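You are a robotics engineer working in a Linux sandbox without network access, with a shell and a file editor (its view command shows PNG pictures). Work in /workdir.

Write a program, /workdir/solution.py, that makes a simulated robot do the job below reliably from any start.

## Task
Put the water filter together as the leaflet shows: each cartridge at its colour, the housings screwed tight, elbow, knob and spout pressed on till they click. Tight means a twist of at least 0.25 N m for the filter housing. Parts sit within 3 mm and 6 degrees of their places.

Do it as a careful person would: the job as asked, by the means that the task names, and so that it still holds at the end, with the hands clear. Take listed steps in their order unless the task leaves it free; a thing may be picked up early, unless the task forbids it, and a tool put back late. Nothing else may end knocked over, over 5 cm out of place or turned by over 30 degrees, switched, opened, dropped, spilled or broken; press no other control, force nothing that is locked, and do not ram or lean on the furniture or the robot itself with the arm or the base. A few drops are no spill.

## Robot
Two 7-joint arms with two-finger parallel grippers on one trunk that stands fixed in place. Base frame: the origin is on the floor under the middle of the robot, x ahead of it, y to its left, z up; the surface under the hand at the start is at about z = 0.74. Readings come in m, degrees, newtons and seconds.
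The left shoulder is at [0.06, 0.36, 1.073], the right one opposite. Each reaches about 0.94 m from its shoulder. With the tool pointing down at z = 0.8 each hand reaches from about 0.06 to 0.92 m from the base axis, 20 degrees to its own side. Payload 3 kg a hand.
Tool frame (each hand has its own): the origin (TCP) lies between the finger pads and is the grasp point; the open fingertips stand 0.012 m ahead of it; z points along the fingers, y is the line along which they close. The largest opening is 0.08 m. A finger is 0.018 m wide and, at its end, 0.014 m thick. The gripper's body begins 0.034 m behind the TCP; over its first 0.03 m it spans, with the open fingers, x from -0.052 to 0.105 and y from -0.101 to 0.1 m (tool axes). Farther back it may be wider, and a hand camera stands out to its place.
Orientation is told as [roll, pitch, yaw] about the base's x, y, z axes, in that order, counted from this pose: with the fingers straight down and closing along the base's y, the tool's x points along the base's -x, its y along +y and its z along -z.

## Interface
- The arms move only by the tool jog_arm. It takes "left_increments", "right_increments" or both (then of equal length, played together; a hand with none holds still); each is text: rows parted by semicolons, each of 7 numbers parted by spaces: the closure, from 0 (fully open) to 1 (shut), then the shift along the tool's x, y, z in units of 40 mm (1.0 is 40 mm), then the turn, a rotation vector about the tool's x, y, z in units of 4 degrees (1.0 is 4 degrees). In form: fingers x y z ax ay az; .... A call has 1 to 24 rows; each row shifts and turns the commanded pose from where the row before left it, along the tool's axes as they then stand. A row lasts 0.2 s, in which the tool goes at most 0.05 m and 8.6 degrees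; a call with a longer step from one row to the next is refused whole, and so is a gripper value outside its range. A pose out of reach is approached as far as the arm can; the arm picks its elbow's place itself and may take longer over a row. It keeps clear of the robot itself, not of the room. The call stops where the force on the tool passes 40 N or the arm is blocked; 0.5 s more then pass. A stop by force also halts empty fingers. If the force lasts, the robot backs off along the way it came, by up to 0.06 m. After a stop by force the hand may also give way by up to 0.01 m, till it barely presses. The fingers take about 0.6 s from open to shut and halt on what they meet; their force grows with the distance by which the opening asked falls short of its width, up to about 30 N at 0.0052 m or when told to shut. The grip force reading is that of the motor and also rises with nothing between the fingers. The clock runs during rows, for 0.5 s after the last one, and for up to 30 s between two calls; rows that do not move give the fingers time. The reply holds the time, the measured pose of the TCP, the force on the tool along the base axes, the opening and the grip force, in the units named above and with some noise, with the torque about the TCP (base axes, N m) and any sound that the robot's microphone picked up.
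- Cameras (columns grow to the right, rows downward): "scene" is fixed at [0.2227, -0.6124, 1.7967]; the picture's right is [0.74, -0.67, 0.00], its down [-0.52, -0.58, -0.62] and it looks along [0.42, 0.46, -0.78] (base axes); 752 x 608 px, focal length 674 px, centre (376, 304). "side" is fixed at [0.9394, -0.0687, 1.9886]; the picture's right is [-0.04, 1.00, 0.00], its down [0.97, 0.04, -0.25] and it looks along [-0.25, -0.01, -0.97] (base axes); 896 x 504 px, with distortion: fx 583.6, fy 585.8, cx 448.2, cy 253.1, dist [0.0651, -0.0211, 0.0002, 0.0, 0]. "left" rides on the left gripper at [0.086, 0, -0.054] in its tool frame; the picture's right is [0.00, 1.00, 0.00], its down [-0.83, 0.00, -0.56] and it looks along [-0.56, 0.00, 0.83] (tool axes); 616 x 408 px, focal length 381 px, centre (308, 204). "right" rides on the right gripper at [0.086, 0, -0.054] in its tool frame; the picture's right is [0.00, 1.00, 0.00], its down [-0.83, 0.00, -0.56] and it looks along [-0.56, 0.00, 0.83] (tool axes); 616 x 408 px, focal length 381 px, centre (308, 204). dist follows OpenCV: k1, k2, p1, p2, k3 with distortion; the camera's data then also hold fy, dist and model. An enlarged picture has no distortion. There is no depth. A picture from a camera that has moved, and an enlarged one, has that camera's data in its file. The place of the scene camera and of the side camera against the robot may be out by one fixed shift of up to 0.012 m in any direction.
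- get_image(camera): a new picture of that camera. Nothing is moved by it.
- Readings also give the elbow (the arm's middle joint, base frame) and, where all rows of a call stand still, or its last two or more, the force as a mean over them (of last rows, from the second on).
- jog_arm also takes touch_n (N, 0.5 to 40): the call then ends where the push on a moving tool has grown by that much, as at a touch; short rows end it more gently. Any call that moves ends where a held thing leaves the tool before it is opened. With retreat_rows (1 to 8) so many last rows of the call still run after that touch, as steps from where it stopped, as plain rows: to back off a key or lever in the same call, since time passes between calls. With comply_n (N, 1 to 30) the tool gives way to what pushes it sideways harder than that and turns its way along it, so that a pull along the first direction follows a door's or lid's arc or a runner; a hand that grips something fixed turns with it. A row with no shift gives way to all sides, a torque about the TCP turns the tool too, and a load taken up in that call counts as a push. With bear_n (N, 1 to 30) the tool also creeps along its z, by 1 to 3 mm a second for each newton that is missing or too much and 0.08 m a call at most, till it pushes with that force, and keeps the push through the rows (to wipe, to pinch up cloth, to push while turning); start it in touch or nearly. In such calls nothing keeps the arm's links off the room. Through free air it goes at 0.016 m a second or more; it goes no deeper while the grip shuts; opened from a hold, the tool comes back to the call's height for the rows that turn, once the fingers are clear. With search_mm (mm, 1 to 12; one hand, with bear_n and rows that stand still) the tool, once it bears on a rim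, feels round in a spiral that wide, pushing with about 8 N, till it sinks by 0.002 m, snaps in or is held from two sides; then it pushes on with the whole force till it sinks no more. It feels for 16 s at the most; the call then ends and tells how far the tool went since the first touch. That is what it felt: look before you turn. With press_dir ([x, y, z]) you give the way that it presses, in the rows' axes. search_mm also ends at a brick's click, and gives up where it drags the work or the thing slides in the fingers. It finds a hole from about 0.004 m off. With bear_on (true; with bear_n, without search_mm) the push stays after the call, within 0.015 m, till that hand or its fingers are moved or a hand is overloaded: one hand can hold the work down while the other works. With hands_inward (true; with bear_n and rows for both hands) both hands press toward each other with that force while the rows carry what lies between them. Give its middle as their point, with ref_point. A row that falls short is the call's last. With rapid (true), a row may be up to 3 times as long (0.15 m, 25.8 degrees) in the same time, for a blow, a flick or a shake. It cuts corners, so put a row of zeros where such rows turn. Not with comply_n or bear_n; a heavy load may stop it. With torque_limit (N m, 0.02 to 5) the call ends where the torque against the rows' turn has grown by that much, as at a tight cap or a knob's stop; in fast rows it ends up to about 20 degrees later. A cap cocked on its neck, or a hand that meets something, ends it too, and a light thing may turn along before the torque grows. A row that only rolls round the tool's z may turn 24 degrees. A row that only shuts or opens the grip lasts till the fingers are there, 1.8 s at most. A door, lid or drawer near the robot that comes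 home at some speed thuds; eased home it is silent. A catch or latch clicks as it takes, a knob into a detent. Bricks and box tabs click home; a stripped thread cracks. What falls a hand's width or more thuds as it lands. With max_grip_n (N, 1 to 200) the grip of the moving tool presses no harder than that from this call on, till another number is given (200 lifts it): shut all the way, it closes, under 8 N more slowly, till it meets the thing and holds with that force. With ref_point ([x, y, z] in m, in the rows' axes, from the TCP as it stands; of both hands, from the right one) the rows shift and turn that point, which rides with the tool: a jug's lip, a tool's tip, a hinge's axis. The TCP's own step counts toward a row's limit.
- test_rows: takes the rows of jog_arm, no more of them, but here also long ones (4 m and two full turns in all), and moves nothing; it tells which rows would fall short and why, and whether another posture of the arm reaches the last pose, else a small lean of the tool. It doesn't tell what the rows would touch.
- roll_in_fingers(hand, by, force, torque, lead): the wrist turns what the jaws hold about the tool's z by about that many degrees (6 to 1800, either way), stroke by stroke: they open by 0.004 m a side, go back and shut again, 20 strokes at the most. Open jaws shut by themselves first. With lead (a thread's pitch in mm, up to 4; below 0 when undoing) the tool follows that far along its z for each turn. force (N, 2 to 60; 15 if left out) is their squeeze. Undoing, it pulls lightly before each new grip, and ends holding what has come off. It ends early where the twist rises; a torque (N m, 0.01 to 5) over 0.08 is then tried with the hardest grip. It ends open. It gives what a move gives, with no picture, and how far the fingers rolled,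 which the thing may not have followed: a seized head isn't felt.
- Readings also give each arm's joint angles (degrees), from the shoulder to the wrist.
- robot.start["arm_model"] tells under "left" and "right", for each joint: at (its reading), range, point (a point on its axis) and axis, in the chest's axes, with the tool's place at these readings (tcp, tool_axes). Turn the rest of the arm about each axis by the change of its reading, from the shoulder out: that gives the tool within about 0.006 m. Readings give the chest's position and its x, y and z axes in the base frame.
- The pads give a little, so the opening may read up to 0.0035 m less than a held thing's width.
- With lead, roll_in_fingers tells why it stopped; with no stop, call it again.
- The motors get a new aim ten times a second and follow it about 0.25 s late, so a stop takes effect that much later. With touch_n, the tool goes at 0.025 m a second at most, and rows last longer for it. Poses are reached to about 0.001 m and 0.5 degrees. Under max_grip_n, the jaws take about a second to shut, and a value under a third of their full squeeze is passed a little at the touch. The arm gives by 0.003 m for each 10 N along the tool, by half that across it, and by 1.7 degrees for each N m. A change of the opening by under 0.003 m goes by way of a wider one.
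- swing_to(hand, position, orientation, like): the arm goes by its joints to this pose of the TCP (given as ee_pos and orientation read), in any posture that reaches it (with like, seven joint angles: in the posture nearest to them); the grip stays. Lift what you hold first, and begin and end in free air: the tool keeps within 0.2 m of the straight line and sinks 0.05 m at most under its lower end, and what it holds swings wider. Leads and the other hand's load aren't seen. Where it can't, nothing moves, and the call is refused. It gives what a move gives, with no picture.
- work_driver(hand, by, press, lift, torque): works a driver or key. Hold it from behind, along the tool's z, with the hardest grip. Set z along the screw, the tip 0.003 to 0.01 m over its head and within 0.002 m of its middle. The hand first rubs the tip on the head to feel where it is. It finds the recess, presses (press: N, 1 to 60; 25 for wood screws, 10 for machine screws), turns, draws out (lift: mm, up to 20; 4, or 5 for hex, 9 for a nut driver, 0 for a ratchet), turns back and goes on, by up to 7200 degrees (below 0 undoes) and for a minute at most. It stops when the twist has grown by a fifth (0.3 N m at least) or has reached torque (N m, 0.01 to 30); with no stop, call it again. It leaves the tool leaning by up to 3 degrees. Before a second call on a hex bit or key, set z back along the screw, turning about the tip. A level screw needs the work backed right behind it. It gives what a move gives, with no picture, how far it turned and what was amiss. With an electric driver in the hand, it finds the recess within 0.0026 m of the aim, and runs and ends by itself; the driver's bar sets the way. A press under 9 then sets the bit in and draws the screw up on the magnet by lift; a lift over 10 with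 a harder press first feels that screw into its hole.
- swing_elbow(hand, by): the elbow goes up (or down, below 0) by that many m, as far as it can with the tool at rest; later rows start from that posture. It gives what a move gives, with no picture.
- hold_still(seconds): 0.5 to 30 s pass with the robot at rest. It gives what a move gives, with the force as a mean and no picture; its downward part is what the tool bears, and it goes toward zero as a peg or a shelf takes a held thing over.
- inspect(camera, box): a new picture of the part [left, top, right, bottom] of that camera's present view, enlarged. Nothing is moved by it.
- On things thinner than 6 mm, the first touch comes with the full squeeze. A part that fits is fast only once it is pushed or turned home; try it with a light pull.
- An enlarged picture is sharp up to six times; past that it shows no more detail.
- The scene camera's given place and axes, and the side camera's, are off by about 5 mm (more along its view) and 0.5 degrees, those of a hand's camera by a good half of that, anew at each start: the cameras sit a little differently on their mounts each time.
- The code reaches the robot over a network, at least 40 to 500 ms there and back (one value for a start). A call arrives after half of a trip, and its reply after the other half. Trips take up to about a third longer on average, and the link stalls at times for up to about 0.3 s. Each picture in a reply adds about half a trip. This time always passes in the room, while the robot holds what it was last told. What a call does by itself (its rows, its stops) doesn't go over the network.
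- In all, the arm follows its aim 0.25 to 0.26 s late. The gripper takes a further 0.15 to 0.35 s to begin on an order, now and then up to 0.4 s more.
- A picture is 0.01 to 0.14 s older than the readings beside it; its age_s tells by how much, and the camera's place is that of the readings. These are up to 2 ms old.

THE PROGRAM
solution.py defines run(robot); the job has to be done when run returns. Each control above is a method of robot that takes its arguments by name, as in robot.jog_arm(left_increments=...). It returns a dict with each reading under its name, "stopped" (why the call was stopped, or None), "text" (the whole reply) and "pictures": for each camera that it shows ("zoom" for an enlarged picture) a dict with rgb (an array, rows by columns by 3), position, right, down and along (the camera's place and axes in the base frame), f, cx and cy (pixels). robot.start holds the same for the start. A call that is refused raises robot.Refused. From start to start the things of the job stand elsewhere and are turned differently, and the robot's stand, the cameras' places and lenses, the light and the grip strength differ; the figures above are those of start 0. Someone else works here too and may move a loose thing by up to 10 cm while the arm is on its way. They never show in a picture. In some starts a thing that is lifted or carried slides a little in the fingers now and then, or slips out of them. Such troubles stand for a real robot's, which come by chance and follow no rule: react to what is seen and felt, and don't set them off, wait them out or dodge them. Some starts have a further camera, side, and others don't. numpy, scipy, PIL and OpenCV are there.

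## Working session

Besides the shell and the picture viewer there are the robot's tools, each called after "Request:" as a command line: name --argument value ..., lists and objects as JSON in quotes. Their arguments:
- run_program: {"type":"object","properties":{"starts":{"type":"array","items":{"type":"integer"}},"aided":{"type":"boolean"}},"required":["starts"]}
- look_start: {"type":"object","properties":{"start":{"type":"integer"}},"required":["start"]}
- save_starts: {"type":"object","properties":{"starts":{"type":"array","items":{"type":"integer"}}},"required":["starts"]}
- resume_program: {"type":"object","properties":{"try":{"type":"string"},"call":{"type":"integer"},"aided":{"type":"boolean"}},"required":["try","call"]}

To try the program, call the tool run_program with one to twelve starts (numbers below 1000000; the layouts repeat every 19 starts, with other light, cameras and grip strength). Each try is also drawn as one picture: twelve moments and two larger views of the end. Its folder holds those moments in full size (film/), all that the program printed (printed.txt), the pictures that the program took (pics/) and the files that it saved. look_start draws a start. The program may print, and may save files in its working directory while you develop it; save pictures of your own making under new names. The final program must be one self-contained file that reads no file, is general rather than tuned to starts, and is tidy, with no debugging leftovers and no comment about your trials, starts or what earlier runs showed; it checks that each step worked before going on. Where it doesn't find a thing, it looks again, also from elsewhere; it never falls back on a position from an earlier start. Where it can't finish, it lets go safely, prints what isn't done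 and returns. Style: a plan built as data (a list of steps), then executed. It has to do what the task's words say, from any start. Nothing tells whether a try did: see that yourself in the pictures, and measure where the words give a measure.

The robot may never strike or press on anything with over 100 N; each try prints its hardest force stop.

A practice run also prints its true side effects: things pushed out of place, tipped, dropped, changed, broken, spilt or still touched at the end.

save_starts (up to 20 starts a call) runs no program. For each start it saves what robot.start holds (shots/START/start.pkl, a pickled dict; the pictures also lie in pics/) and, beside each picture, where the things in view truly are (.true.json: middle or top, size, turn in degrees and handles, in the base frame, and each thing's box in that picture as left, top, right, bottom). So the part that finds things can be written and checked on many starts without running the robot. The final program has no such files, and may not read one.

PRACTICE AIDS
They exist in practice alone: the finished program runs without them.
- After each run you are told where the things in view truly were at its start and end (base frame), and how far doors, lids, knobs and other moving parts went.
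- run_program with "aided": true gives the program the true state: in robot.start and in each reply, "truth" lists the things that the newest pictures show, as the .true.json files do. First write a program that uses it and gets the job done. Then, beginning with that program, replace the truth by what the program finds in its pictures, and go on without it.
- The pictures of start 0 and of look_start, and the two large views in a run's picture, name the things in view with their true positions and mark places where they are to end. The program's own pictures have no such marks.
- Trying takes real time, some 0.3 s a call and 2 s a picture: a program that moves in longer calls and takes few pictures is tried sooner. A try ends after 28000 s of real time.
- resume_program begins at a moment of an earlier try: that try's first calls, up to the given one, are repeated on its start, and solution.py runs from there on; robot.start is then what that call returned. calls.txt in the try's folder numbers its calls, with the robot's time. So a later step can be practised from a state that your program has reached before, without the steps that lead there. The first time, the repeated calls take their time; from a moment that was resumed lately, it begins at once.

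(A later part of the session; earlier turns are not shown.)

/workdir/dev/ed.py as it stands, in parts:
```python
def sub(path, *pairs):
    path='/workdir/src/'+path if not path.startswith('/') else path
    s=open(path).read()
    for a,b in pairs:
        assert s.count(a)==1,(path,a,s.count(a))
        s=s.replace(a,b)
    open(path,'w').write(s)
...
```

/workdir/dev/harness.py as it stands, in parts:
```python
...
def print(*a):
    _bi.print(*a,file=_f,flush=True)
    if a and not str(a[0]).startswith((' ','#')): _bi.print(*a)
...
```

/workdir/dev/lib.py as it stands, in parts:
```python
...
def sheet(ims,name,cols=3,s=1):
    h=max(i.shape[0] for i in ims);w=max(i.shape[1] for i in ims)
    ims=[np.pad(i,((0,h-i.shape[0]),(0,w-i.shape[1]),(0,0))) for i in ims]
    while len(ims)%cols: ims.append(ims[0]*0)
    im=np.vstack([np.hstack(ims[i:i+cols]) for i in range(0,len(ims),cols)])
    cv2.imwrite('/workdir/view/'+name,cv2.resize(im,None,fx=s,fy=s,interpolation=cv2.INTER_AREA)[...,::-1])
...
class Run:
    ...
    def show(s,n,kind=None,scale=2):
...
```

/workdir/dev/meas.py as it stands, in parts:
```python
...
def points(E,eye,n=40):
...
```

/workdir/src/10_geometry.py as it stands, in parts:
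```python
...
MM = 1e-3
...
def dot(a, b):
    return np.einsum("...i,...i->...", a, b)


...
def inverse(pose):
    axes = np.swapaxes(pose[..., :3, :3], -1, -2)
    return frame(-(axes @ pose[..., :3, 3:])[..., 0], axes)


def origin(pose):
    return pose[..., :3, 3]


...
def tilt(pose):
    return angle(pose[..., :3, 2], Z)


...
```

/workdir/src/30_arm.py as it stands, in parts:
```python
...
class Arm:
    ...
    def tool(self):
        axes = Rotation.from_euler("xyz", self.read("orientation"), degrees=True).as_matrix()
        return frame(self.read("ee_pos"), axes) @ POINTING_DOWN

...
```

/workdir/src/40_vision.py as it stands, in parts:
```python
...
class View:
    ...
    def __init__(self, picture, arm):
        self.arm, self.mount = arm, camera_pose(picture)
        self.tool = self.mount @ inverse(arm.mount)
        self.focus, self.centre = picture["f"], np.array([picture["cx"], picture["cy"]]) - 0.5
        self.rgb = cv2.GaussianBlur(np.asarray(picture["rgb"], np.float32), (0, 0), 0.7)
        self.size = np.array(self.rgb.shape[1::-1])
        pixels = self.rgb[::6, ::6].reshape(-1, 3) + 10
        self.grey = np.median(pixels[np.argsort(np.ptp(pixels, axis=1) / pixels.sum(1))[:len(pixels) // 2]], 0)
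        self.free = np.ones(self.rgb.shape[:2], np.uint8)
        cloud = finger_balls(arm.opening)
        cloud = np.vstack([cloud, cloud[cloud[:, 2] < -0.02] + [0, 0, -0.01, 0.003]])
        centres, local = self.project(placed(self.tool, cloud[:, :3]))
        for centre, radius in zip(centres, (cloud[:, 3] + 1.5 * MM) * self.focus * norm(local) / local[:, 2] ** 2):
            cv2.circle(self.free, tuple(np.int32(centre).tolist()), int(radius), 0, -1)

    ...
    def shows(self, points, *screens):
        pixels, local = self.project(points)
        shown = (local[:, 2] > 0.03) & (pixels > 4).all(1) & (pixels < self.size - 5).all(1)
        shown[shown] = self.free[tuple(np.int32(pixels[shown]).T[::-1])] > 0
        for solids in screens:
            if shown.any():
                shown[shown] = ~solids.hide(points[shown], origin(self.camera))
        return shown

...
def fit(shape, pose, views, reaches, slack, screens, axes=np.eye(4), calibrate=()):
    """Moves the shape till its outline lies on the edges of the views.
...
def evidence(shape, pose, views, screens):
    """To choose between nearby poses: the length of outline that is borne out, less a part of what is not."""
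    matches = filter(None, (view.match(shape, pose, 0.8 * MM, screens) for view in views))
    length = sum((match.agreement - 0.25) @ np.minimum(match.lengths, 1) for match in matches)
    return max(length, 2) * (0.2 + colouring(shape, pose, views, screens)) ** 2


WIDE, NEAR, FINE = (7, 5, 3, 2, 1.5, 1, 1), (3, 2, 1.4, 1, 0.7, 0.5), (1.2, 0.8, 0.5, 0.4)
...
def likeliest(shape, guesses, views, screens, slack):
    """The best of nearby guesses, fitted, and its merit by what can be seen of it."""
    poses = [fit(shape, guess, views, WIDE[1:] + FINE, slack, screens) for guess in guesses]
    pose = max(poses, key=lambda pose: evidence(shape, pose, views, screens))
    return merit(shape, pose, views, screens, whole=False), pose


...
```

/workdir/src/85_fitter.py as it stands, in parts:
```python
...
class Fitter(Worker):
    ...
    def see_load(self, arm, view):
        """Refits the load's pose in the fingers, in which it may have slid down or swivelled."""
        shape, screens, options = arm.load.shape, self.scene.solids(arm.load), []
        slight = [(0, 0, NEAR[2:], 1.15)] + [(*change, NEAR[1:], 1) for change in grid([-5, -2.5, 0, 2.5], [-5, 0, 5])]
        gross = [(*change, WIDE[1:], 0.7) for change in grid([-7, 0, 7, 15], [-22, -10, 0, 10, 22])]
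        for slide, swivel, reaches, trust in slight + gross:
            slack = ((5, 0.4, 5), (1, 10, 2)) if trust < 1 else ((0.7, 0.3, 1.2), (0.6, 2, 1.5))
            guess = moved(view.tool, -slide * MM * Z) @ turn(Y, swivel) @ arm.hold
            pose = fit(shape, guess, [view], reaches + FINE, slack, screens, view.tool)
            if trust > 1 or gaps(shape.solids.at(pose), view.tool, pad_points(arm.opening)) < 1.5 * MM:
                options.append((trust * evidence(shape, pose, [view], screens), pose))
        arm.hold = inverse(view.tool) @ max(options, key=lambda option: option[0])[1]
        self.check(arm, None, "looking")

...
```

```bash
cd /workdir; cat dev/lib.py dev/t_watch.py dev/t_load.py dev/lg dev/ed.py; cat dev/t_plan.py | head -60
```

```text
import glob,pickle,time,types,sys
for _f in sorted(glob.glob('/workdir/src/*.py')): exec(compile(open(_f).read(),_f,'exec'))
class FakeArm:
    def __init__(s,n): s.name=n; s.lens=np.eye(4); s.mount=CAMERA_MOUNT
def load(s):
    d=pickle.load(open(f'/workdir/data/{s}.pkl','rb')); arms={n:FakeArm(n) for n in('left','right')}; V=[]
    for p in d['pics']:
        a=arms[p['hand']]; a.tool=p['tool']; a.opening=p['opening']; V.append(View(p,a))
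    return d,arms,V
def overlay(v,items,scale=1,crop=None):
    im=np.clip(v.rgb,0,255).astype('u1')
    im=cv2.resize(im,None,fx=scale,fy=scale,interpolation=cv2.INTER_CUBIC)
    for it in items:
        sh,pose=it[:2]; col=it[2] if len(it)>2 else (0,255,0)
        P,_=sh.outline(pose,origin(v.camera)); ok=v.shows(P,sh.opaque.at(pose))
        for u in (v.project(P[ok])[0]+.5)*scale-.5: cv2.circle(im,(int(u[0]*8),int(u[1]*8)),6,col,-1,shift=3)
    if crop is not None:
        c=((v.project(crop[0][None])[0][0]+.5)*scale); im=cv2.getRectSubPix(im,(crop[1],crop[1]),(float(round(c[0]))+.5,float(round(c[1]))+.5))
    return im
def sheet(ims,name,cols=3,s=1):
    h=max(i.shape[0] for i in ims);w=max(i.shape[1] for i in ims)
    ims=[np.pad(i,((0,h-i.shape[0]),(0,w-i.shape[1]),(0,0))) for i in ims]
    while len(ims)%cols: ims.append(ims[0]*0)
    im=np.vstack([np.hstack(ims[i:i+cols]) for i in range(0,len(ims),cols)])
    cv2.imwrite('/workdir/view/'+name,cv2.resize(im,None,fx=s,fy=s,interpolation=cv2.INTER_AREA)[...,::-1])
def scene_of(s):
    D=pickle.load(open(f'/workdir/data/scene{s}.pkl','rb')); sc=Scene(); sc.base.pose=D['base']; sc.leaflet.pose=D['leaflet']; sc.room=Solids(*D['room'])
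    for k,b in sc.boards.items(): b.pose=D['boards'][k]
    for p,q in zip(sc.parts,D['parts']): p.pose=q
    return sc
def loaded(s):
    d,arms,V=load(s); l=pickle.load(open('/workdir/data/cal.pkl','rb'))[s][1]
    for n in arms: arms[n].lens=l[n]
    return d,arms,V
np.set_printoptions(precision=1,suppress=True,linewidth=200)
NAMES={'housing':'filter housing','blue cartridge':'mineral cartridge','black cartridge':'carbon cartridge','white cartridge':'sediment cartridge','ring':'sealing ring','knob':'tap knob','elbow':'inlet elbow','strainer':'thimble strainer','spout':'swivel spout','base':'water filter base'}
class Run:
    def __init__(s,name):
        s.start,s.tape=pickle.load(open(f'/workdir/runs/{name}/tape.pkl','rb')); s.off,s.events=pickle.load(open(f'/workdir/runs/{name}/events.pkl','rb'))
    def fitter(s,e,when='before'):
        D=e[when]; f=Fitter(types.SimpleNamespace(start=s.start)); sc=f.scene
        sc.base.pose=D['base']; sc.leaflet.pose=D['leaflet']; sc.room=Solids(*D['room']); sc.beyond=Solids(*D['beyond'])
        for k,b in sc.boards.items(): b.pose=D['boards'][k]
        for p,(q,i,l) in zip(sc.parts,D['parts']): p.pose,p.step,p.last_seen=q,None if i is None else PLAN[i],l
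        f.arms[0].readings.update(D['readings'])
        for a,d,(i,h) in zip(f.arms,D['arms'],e['hold' if when=='before' else 'hold2']): a.__dict__.update(d); a.hold=h; a.load=None if i is None else sc.parts[i]
        return f
    def view(s,f,n):
        name,k,r=s.tape[n-1-s.off]; a=f.arms[k['camera']=='right']; return View(list(r['pictures'].values())[0],a)
    def event(s,n,kind=None):
        return next(e for e in s.events if e['after']['n']==n and kind in(None,e['kind']))
    def show(s,n,kind=None,scale=2):
        e=s.event(n,kind); f0,f1=s.fitter(e),s.fitter(e,'after'); v=s.view(f1,n); items=[]
        for f,col in(f0,(255,255,0)),(f1,(0,255,0)):
            a=f.arms[v.arm.name=='right']
            if e['kind']=='see_load': items.append((a.load.shape,v.tool@a.hold,col))
            elif e['kind']=='see_base': items.append((BASE,f.scene.base.pose,col))
            elif f.scene.parts[e['part']].pose is not None: items.append((f.scene.parts[e['part']].shape,f.scene.parts[e['part']].pose,col))
        return overlay(v,items,scale)
from lib import *
for r in sys.argv[1:]:
    R=Run(r); prev=None
    for e in R.events:
        p0=prev; prev=e['kind']
        if e['kind']!='watch' or p0 not in('see_base',): continue
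        n=e['after']['n']; e['before']['room']=([],e['before']['room'][1]); f=R.fitter(e); v=R.view(f,n); part=f.scene.parts[e['part']]; sh=part.shape
        step=min([s for s in PLAN if s.shape is sh],key=lambda s:f.scene.misfit(part,s)[0])
        f.look=lambda *a:v
        try: f.watch(v.arm,part,guesses=f.scene.ways_to_sit(step,part))
        except Trouble as t: print(n,t); continue
        T=[t for t in e['truth'] if t['name']==NAMES[sh.name]]
        t=min(T,key=lambda t:norm(part.middle-t['centre']))
        print(n,sh.name[:9],np.array(f.scene.misfit(part,step)),f.scene.on_seat(part,step),round(merit(sh,part.pose,[v],f.scene.solids(part),False),2),'err',(part.middle-t['centre'])*1e3,t['tilt'])
from lib import *
for r in sys.argv[1:]:
    R=Run(r); last=None
    for e in R.events:
        if e['kind']!='see_load': last=None if e['kind']=='watch' else last; continue
        n=e['after']['n']; e['before']['room']=([],e['before']['room'][1]); f=R.fitter(e); v=R.view(f,n); a=v.arm
        if last is not None: a.hold=last
        h0=a.hold; t0=time.time(); f.see_load(a,v); last=a.hold; p=v.tool@a.hold; sh=a.load.shape
        T=[t for t in e['truth'] if t['name']==NAMES[sh.name]]
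        if not T: continue
        t=min(T,key=lambda t:norm(origin(p)-t['centre']))
        print(n,sh.name[:9],(origin(a.hold)-origin(h0))*1e3,np.degrees(turn_vector(a.hold@inverse(h0))),'ev',round(evidence(sh,p,[v],f.scene.solids(a.load))),'err',(placed(p,sh.middle)-t['centre'])*1e3,round(tilt(p),1),t['tilt'],round(time.time()-t0,1))
#!/bin/bash
# lg RUN FROM_PATTERN_STEP [TO_STEP] : compact log
awk -v a="# STEP $2 " -v b="# STEP ${3:-99} " 'index($0,a)==1{p=1} index($0,b)==1{p=0} p' /workdir/runs/$1/log.txt | sed -E "s/ +/ /g; s/jog_a //; s/\[ /[/g; s/, /,/g; s/'//g; s/stopped in row ([0-9]+) \((left|right) hand\): /r\1 /; s/; the commanded pose.*//"
def sub(path, *pairs):
    path='/workdir/src/'+path if not path.startswith('/') else path
    s=open(path).read()
    for a,b in pairs:
        assert s.count(a)==1,(path,a,s.count(a))
        s=s.replace(a,b)
    open(path,'w').write(s)
def between(path,a,b,new):
    path='/workdir/src/'+path if not path.startswith('/') else path
    s=open(path).read(); assert s.count(a)==1,(a,s.count(a)); i=s.index(a); j=s.index(b,i+len(a)) if b else len(s)
    open(path,'w').write(s[:i]+new+s[j:])
from lib import *
for s in map(int,sys.argv[1:]):
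    st=pickle.load(open(f'/workdir/shots/{s}/start.pkl','rb')); rob=types.SimpleNamespace(start=st)
    arms=[Arm(rob,n,dict(st)) for n in('left','right')]
    sc=scene_of(s); pl=Planner(sc,arms); out=[]; t0=time.time()
    for step in PLAN:
        for k in range(6):
            if not sc.loose(step.shape): out.append(f'{step.shape.name}:MISSING'); break
            try: part,leg=pl.next_move(step)
            except Trouble as e: out.append(f'{step.shape.name}:FAIL'); break
            G,W,O=grasp_table(part.shape); r,c=np.argwhere(np.abs(G-leg.grasp).max((2,3))<1e-9)[0]
            pk=leg.start@leg.grasp; pt=leg.site.pose@turn(Z,leg.facing)@leg.grasp
            fin=leg.site.final and leg.site.step is step
            out.append(f"{part.shape.name[:3]}{'' if fin else '>seat' if leg.site.step else '>stand' if tilt(leg.site.pose)<5 else '>lie'}:{leg.arm.name[0]} p{r//len(LEANS)} a{LEANS[r%len(LEANS)]} t{180-tilt(pk):.0f} r{lean_and_roll(pk)[1]:.0f}/{lean_and_roll(pt)[1]:.0f} c{leg.cost:.1f}")
            part.pose=leg.site.pose@turn(Z,leg.facing)
            if fin: part.step=step; part.pose=sc.seat(step,step.home,leg.facing); break
    print(s,f'{time.time()-t0:.0f}s',' | '.join(out),flush=True)
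```

```bash
cd /workdir/dev; export OMP_NUM_THREADS=1; cat > /tmp/v1.py <<'E'
import sys; sys.path.insert(0,'/workdir/dev')
from lib import *
ims=[]
for r,ns in(('014_start11',[388]),('014_start2',[306,321]),('014_start6',[74])):
    R=Run(r)
    for e in R.events:
        e['before']['room']=([],e['before']['room'][1]); e['after']['room']=([],e['after']['room'][1])
    for n in ns:
        ks=[e['kind'] for e in R.events if e['after']['n']==n]; print(r,n,ks)
        ims.append(R.show(n,ks[0],1))
sheet(ims,'a.png',2)
E
python /tmp/v1.py
```

```text
014_start11 388 ['see_load', 'see_base']
014_start2 306 ['see_load', 'see_base']
014_start2 321 ['watch']
014_start6 74 ['watch']
```

View /workdir/view/a.png

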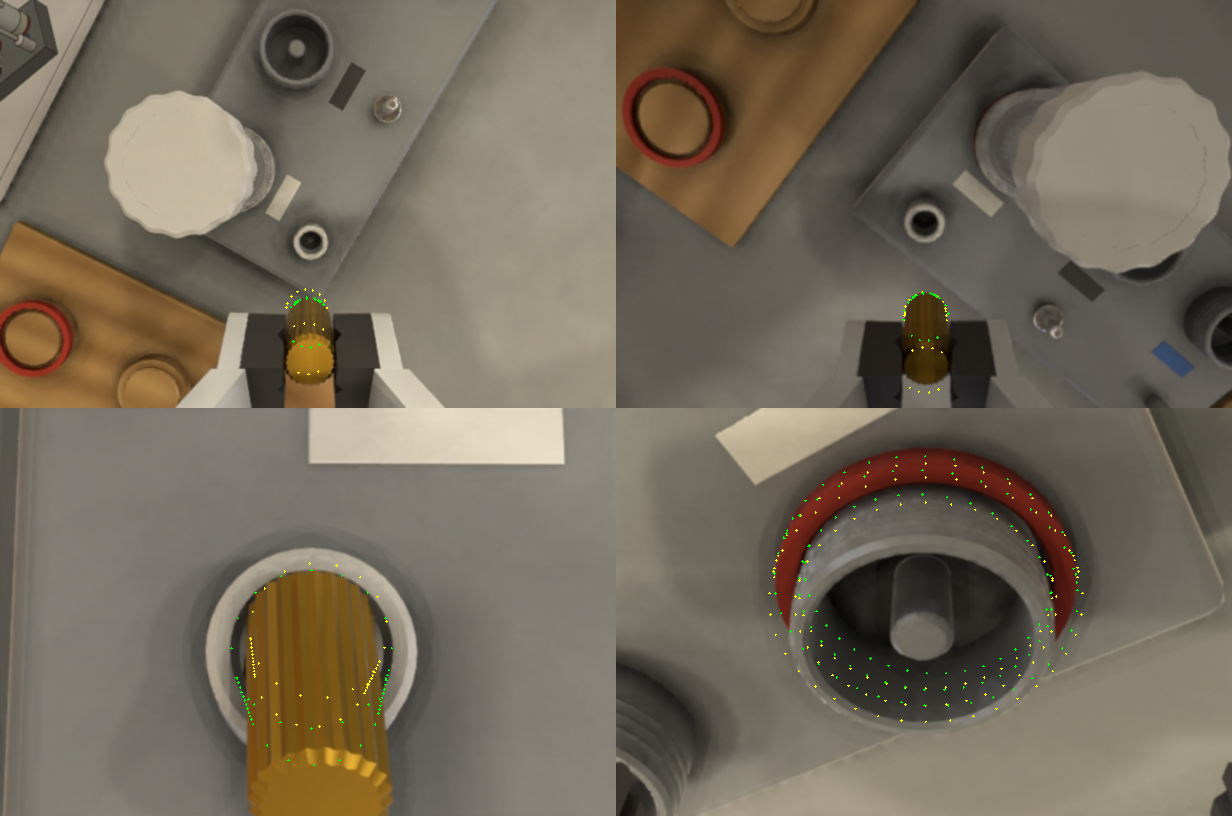

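```bash
cd /workdir/dev; export OMP_NUM_THREADS=1; cat > /tmp/p1.py <<'E'
import sys; sys.path.insert(0,'/workdir/dev')
from ed import *
sub('40_vision.py',
("""        self.tool = self.mount @ inverse(arm.mount)
""","""        self.tool, self.opening = self.mount @ inverse(arm.mount), arm.opening
"""),
("""        shown[shown] = self.free[tuple(np.int32(pixels[shown]).T[::-1])] > 0
""","""        between_fingers = np.abs(dot(points[shown] - origin(self.tool), self.tool[:3, 1])) < self.opening / 2 + 2 * MM
        shown[shown] = between_fingers | (self.free[tuple(np.int32(pixels[shown]).T[::-1])] > 0)
"""),
("""    \"\"\"The best of nearby guesses, fitted, and its merit by what can be seen of it.\"\"\"
    poses = [fit(shape, guess, views, WIDE[1:] + FINE, slack, screens) for guess in guesses]
    pose = max(poses, key=lambda pose: evidence(shape, pose, views, screens))
""","""    \"\"\"The best of nearby guesses, fitted, and its merit by what can be seen of it.  Upright is likelier than aslant.\"\"\"
    poses = [fit(shape, guess, views, WIDE[1:] + FINE, slack, screens) for guess in guesses]
    pose = max(poses, key=lambda pose: evidence(shape, pose, views, screens) * np.interp(tilt(pose), [3, 7], [1, 0.75]))
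"""))
sub('85_fitter.py',
("""options.append((trust * evidence(shape, pose, [view], screens), pose))""","""options.append((trust * evidence(shape, pose, [view], screens) - 4 * (trust < 1), pose))"""))
E
python /tmp/p1.py; python t_load.py 014_start11 014_start2 > /tmp/l1.txt & python t_watch.py 014_start2 014_start6 014_start11; wait; cat /tmp/l1.txt
```

```text
73 ring [ 1.1 12.3 38.1] False 0.74 err [-0.  -0.9  4.3] 0
110 ring [ 0.9  0.1 34.1] True 0.76 err [ 0.2 -0.1  0.5] 0
141 white car [ 0.9  0.1 34.1] True 0.42 err [-0.2  0.5  0.7] 0
169 housing [ 0.1  0.2 46.3] True 0.52 err [-0.6 -0.8 -2. ] 0
256 housing [ 0.2  0.5 43.5] True 0.6 err [-0.3  0.3 -0.7] 0
289 housing [ 0.3  0.1 37.7] True 0.64 err [-0.2  0.5 -1.5] 0
321 strainer [ 0.9  0.1 34. ] True 0.51 err [ 8.8  1.1 -8.8] 49
74 ring [ 0.5  0.1 34.1] True 0.74 err [-0.5  0.7  0.9] 0
105 ring [ 0.9  0.1 34.1] True 0.8 err [-0.3 -0.2  0.8] 0
155 white car [ 1.2  0.2 34.1] True 0.71 err [-0.9  0.1  1. ] 0
188 housing [ 0.3  0.1 47.3] True 0.54 err [ 0.4  1.2 -0.7] 0
277 housing [ 0.7  0.4 44.3] True 0.65 err [ 0.1 -0.4 -0.7] 0
365 housing [ 0.5  0.4 41.1] True 0.65 err [ 0.3 -0.3 -0.9] 0
452 housing [ 1.1  0.4 38.9] True 0.68 err [-0.4 -0.5 -0.1] 0
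468 housing [ 0.4  0.3 38.3] True 0.67 err [-0.1  0.1 -0.7] 0
499 strainer [ 3.3  0.1 34. ] True 0.52 err [-0.2 -0.1  0.7] 0
536 strainer [ 2.2  0.1 34. ] True 0.52 err [-1.9  0.9  0.7] 0
576 elbow [ 0.4  0.1 34. ] True 0.61 err [-0.3  0.7  0.2] 0
615 knob [ 2.   0.1 33.9] True 0.46 err [ 1.4  1.7 -3.5] 0
73 ring [ 0.8  0.1 34.1] True 0.76 err [0.3 0.3 1.5] 0
124 ring [ 1.   0.1 34.1] True 0.8 err [ 0.3 -0.   1.3] 0
152 white car [ 0.9  0.1 34.1] True 0.5 err [0.6 0.4 1.4] 0
183 housing [ 0.3  0.3 47. ] True 0.56 err [ 1.1  0.  -0.5] 0
273 housing [ 1.3  0.4 44.1] True 0.66 err [ 0.1  1.  -0.4] 0
352 housing [ 0.7  0.2 39.2] True 0.64 err [ 0.3  1.1 -0.3] 0
371 housing [ 1.1  0.2 37.9] True 0.65 err [ 1.   0.2 -0.6] 0
402 the strainer is not where it was
59 ring [-0.   0.7 -1.8] [ 0.2 -1.5  0. ] ev 34 err [0.3 0.3 1.2] 1.6 1 0.6
62 ring [ 0.2  0.2 -0.1] [0.4 0.1 0. ] ev 42 err [ 0.8 -0.1  1. ] 1.0 1 0.6
68 ring [0.  0.  0.2] [0.3 0.5 0. ] ev 34 err [1.1 0.6 0.9] 1.1 1 0.5
89 ring [ 1.2  0.4 -2.3] [0.1 8.6 0. ] ev 38 err [0.2 0.2 2.1] 8.6 9 0.5
92 ring [-0.1  0.1  0.1] [0.3 0.3 0. ] ev 46 err [ 1.3 -0.2  1.6] 0.7 1 0.7
98 ring [-0.4  0.2  0.2] [ 0.1 -0.3  0. ] ev 50 err [ 1.  -0.3  1.8] 0.4 1 0.5
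100 ring [-0.4  0.1  0.5] [ 0.4 -0.1  0.1] ev 54 err [ 0.4 -0.6  1.5] 0.6 1 0.6
106 ring [-0.3  0.1 -0. ] [ 0.1 -1.   0. ] ev 47 err [-0.5 -0.2  1.1] 1.0 1 0.5
110 ring [-0.1  0.   0.3] [0.1 0.7 0. ] ev 49 err [-0.5  0.2  1.2] 1.1 2 0.5
113 ring [-0.   0.   0.2] [ 0.1 -0.   0. ] ev 52 err [-0.5  0.3  1.3] 0.7 1 0.6
119 ring [ 0. -0. -0.] [-0.  -0.3 -0. ] ev 39 err [-0.2  0.   0.5] 0.7 1 0.5
138 white car [-0.9  0.4 -1.4] [ 0.1 -0.9 -0. ] ev 23 err [1.  1.3 2.6] 0.4 0 0.7
141 white car [0. 0. 0.] [ 0.1 -0.1  0. ] ev 22 err [1.  0.8 2.2] 0.4 1 0.6
147 white car [ 0.3 -0.1  0.3] [0.2 0.7 0. ] ev 21 err [1.3 0.  2.2] 0.7 1 0.6
169 housing [-0.1 -0.8 -0.9] [ 0.8 -0.2  0.9] ev 39 err [ 1.3 -0.7  0.8] 1.2 1 0.8
172 housing [-0.  -0.   0.1] [0.1 0.2 0.1] ev 37 err [1.2 0.1 0.8] 0.5 0 0.8
178 housing [-0.6 -0.   0. ] [0.  0.3 0.1] ev 48 err [ 1.3 -0.6  1. ] 0.4 0 0.8
388 strainer [ 1.9  0.5 -5.2] [ 0.1 -1.4  0.3] ev 13 err [ 0.5 -0.7  1.9] 1.6 1 0.4
391 strainer [-0.3  0.2  0.1] [ 0.  -1.1  0.1] ev 12 err [ 0.1 -0.9  1.8] 15.1 18 0.4
397 strainer [0.  0.  0.1] [-0.   0.3 -0.1] ev 12 err [ 0.  -1.2  1.8] 14.9 17 0.4
59 ring [ 0.1  0.1 -2.1] [ 0.1 -0.7  0.2] ev 42 err [ 0.9  0.3 -1. ] 1.1 2 0.5
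62 ring [ 0.2  0.  -0.1] [ 0.1 -0.1  0.2] ev 47 err [ 0.4  0.  -0.4] 1.0 2 0.7
68 ring [ 0.1 -0.1 -1. ] [ 0.1 -3.3  0.2] ev 43 err [ 0.4 -0.4  0.7] 2.6 1 0.5
88 ring [-1.7  0.1  2.9] [ 1.1 17.4 -0.4] ev 57 err [-0.3  0.2 -0.4] 17.3 18 0.7
91 ring [-0.1  0.   0.1] [ 0.2 -0.2 -0.2] ev 63 err [-0.1  0.3 -0.6] 0.7 1 0.8
97 ring [ 0.1 -0.1 -0.1] [-0.1  2.2  0.2] ev 59 err [-0.5 -0.  -0.1] 2.0 3 0.6
99 ring [0.  0.  0.1] [-0.2  0.4  0.2] ev 65 err [ 0.4 -0.2 -0.5] 2.4 3 0.6
105 ring [0.  0.  0.1] [ 0.   0.1 -0. ] ev 50 err [0.1 0.1 0.1] 0.3 0 0.6
126 white car [0.3 0.2 0.1] [-0.1 -0.   0. ] ev 16 err [-0.4 -0.3 -0.2] 0.2 0 0.7
129 white car [ 0.  -0.  -0.3] [ 0.1 -0.5  0. ] ev 13 err [-0.4  0.5  0.3] 0.4 0 0.6
136 white car [ 0.4 -0.  -0. ] [ 0.   0.3 -0. ] ev 13 err [-0.5  0.9  0.7] 0.5 1 0.6
154 housing [ 0.5 -0.  -0.1] [0.2 0.  0. ] ev 15 err [-0.2  0.2 -0.3] 0.3 0 1.0
157 housing [-0.   0.1  0. ] [-0.2  0.2  0. ] ev 13 err [-0.9  0.  -0. ] 0.4 0 0.9
164 housing [ 0.1  0.  -0.1] [-0.1  0.1  0. ] ev 20 err [-0.3  0.   0. ] 0.3 0 0.8
306 strainer [-0.1  0.1 -0.2] [0.1 0.  0.2] ev 18 err [2.  1.9 3.1] 0.1 0 0.4
310 strainer [ 0.1 -0.   0.3] [0.  0.1 0.1] ev 17 err [2.1 1.4 3.9] 26.9 27 0.4
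316 strainer [ 0.2  0.  -0.1] [0.  0.7 0.1] ev 15 err [1.6 0.5 3.4] 27.8 27 0.4
```

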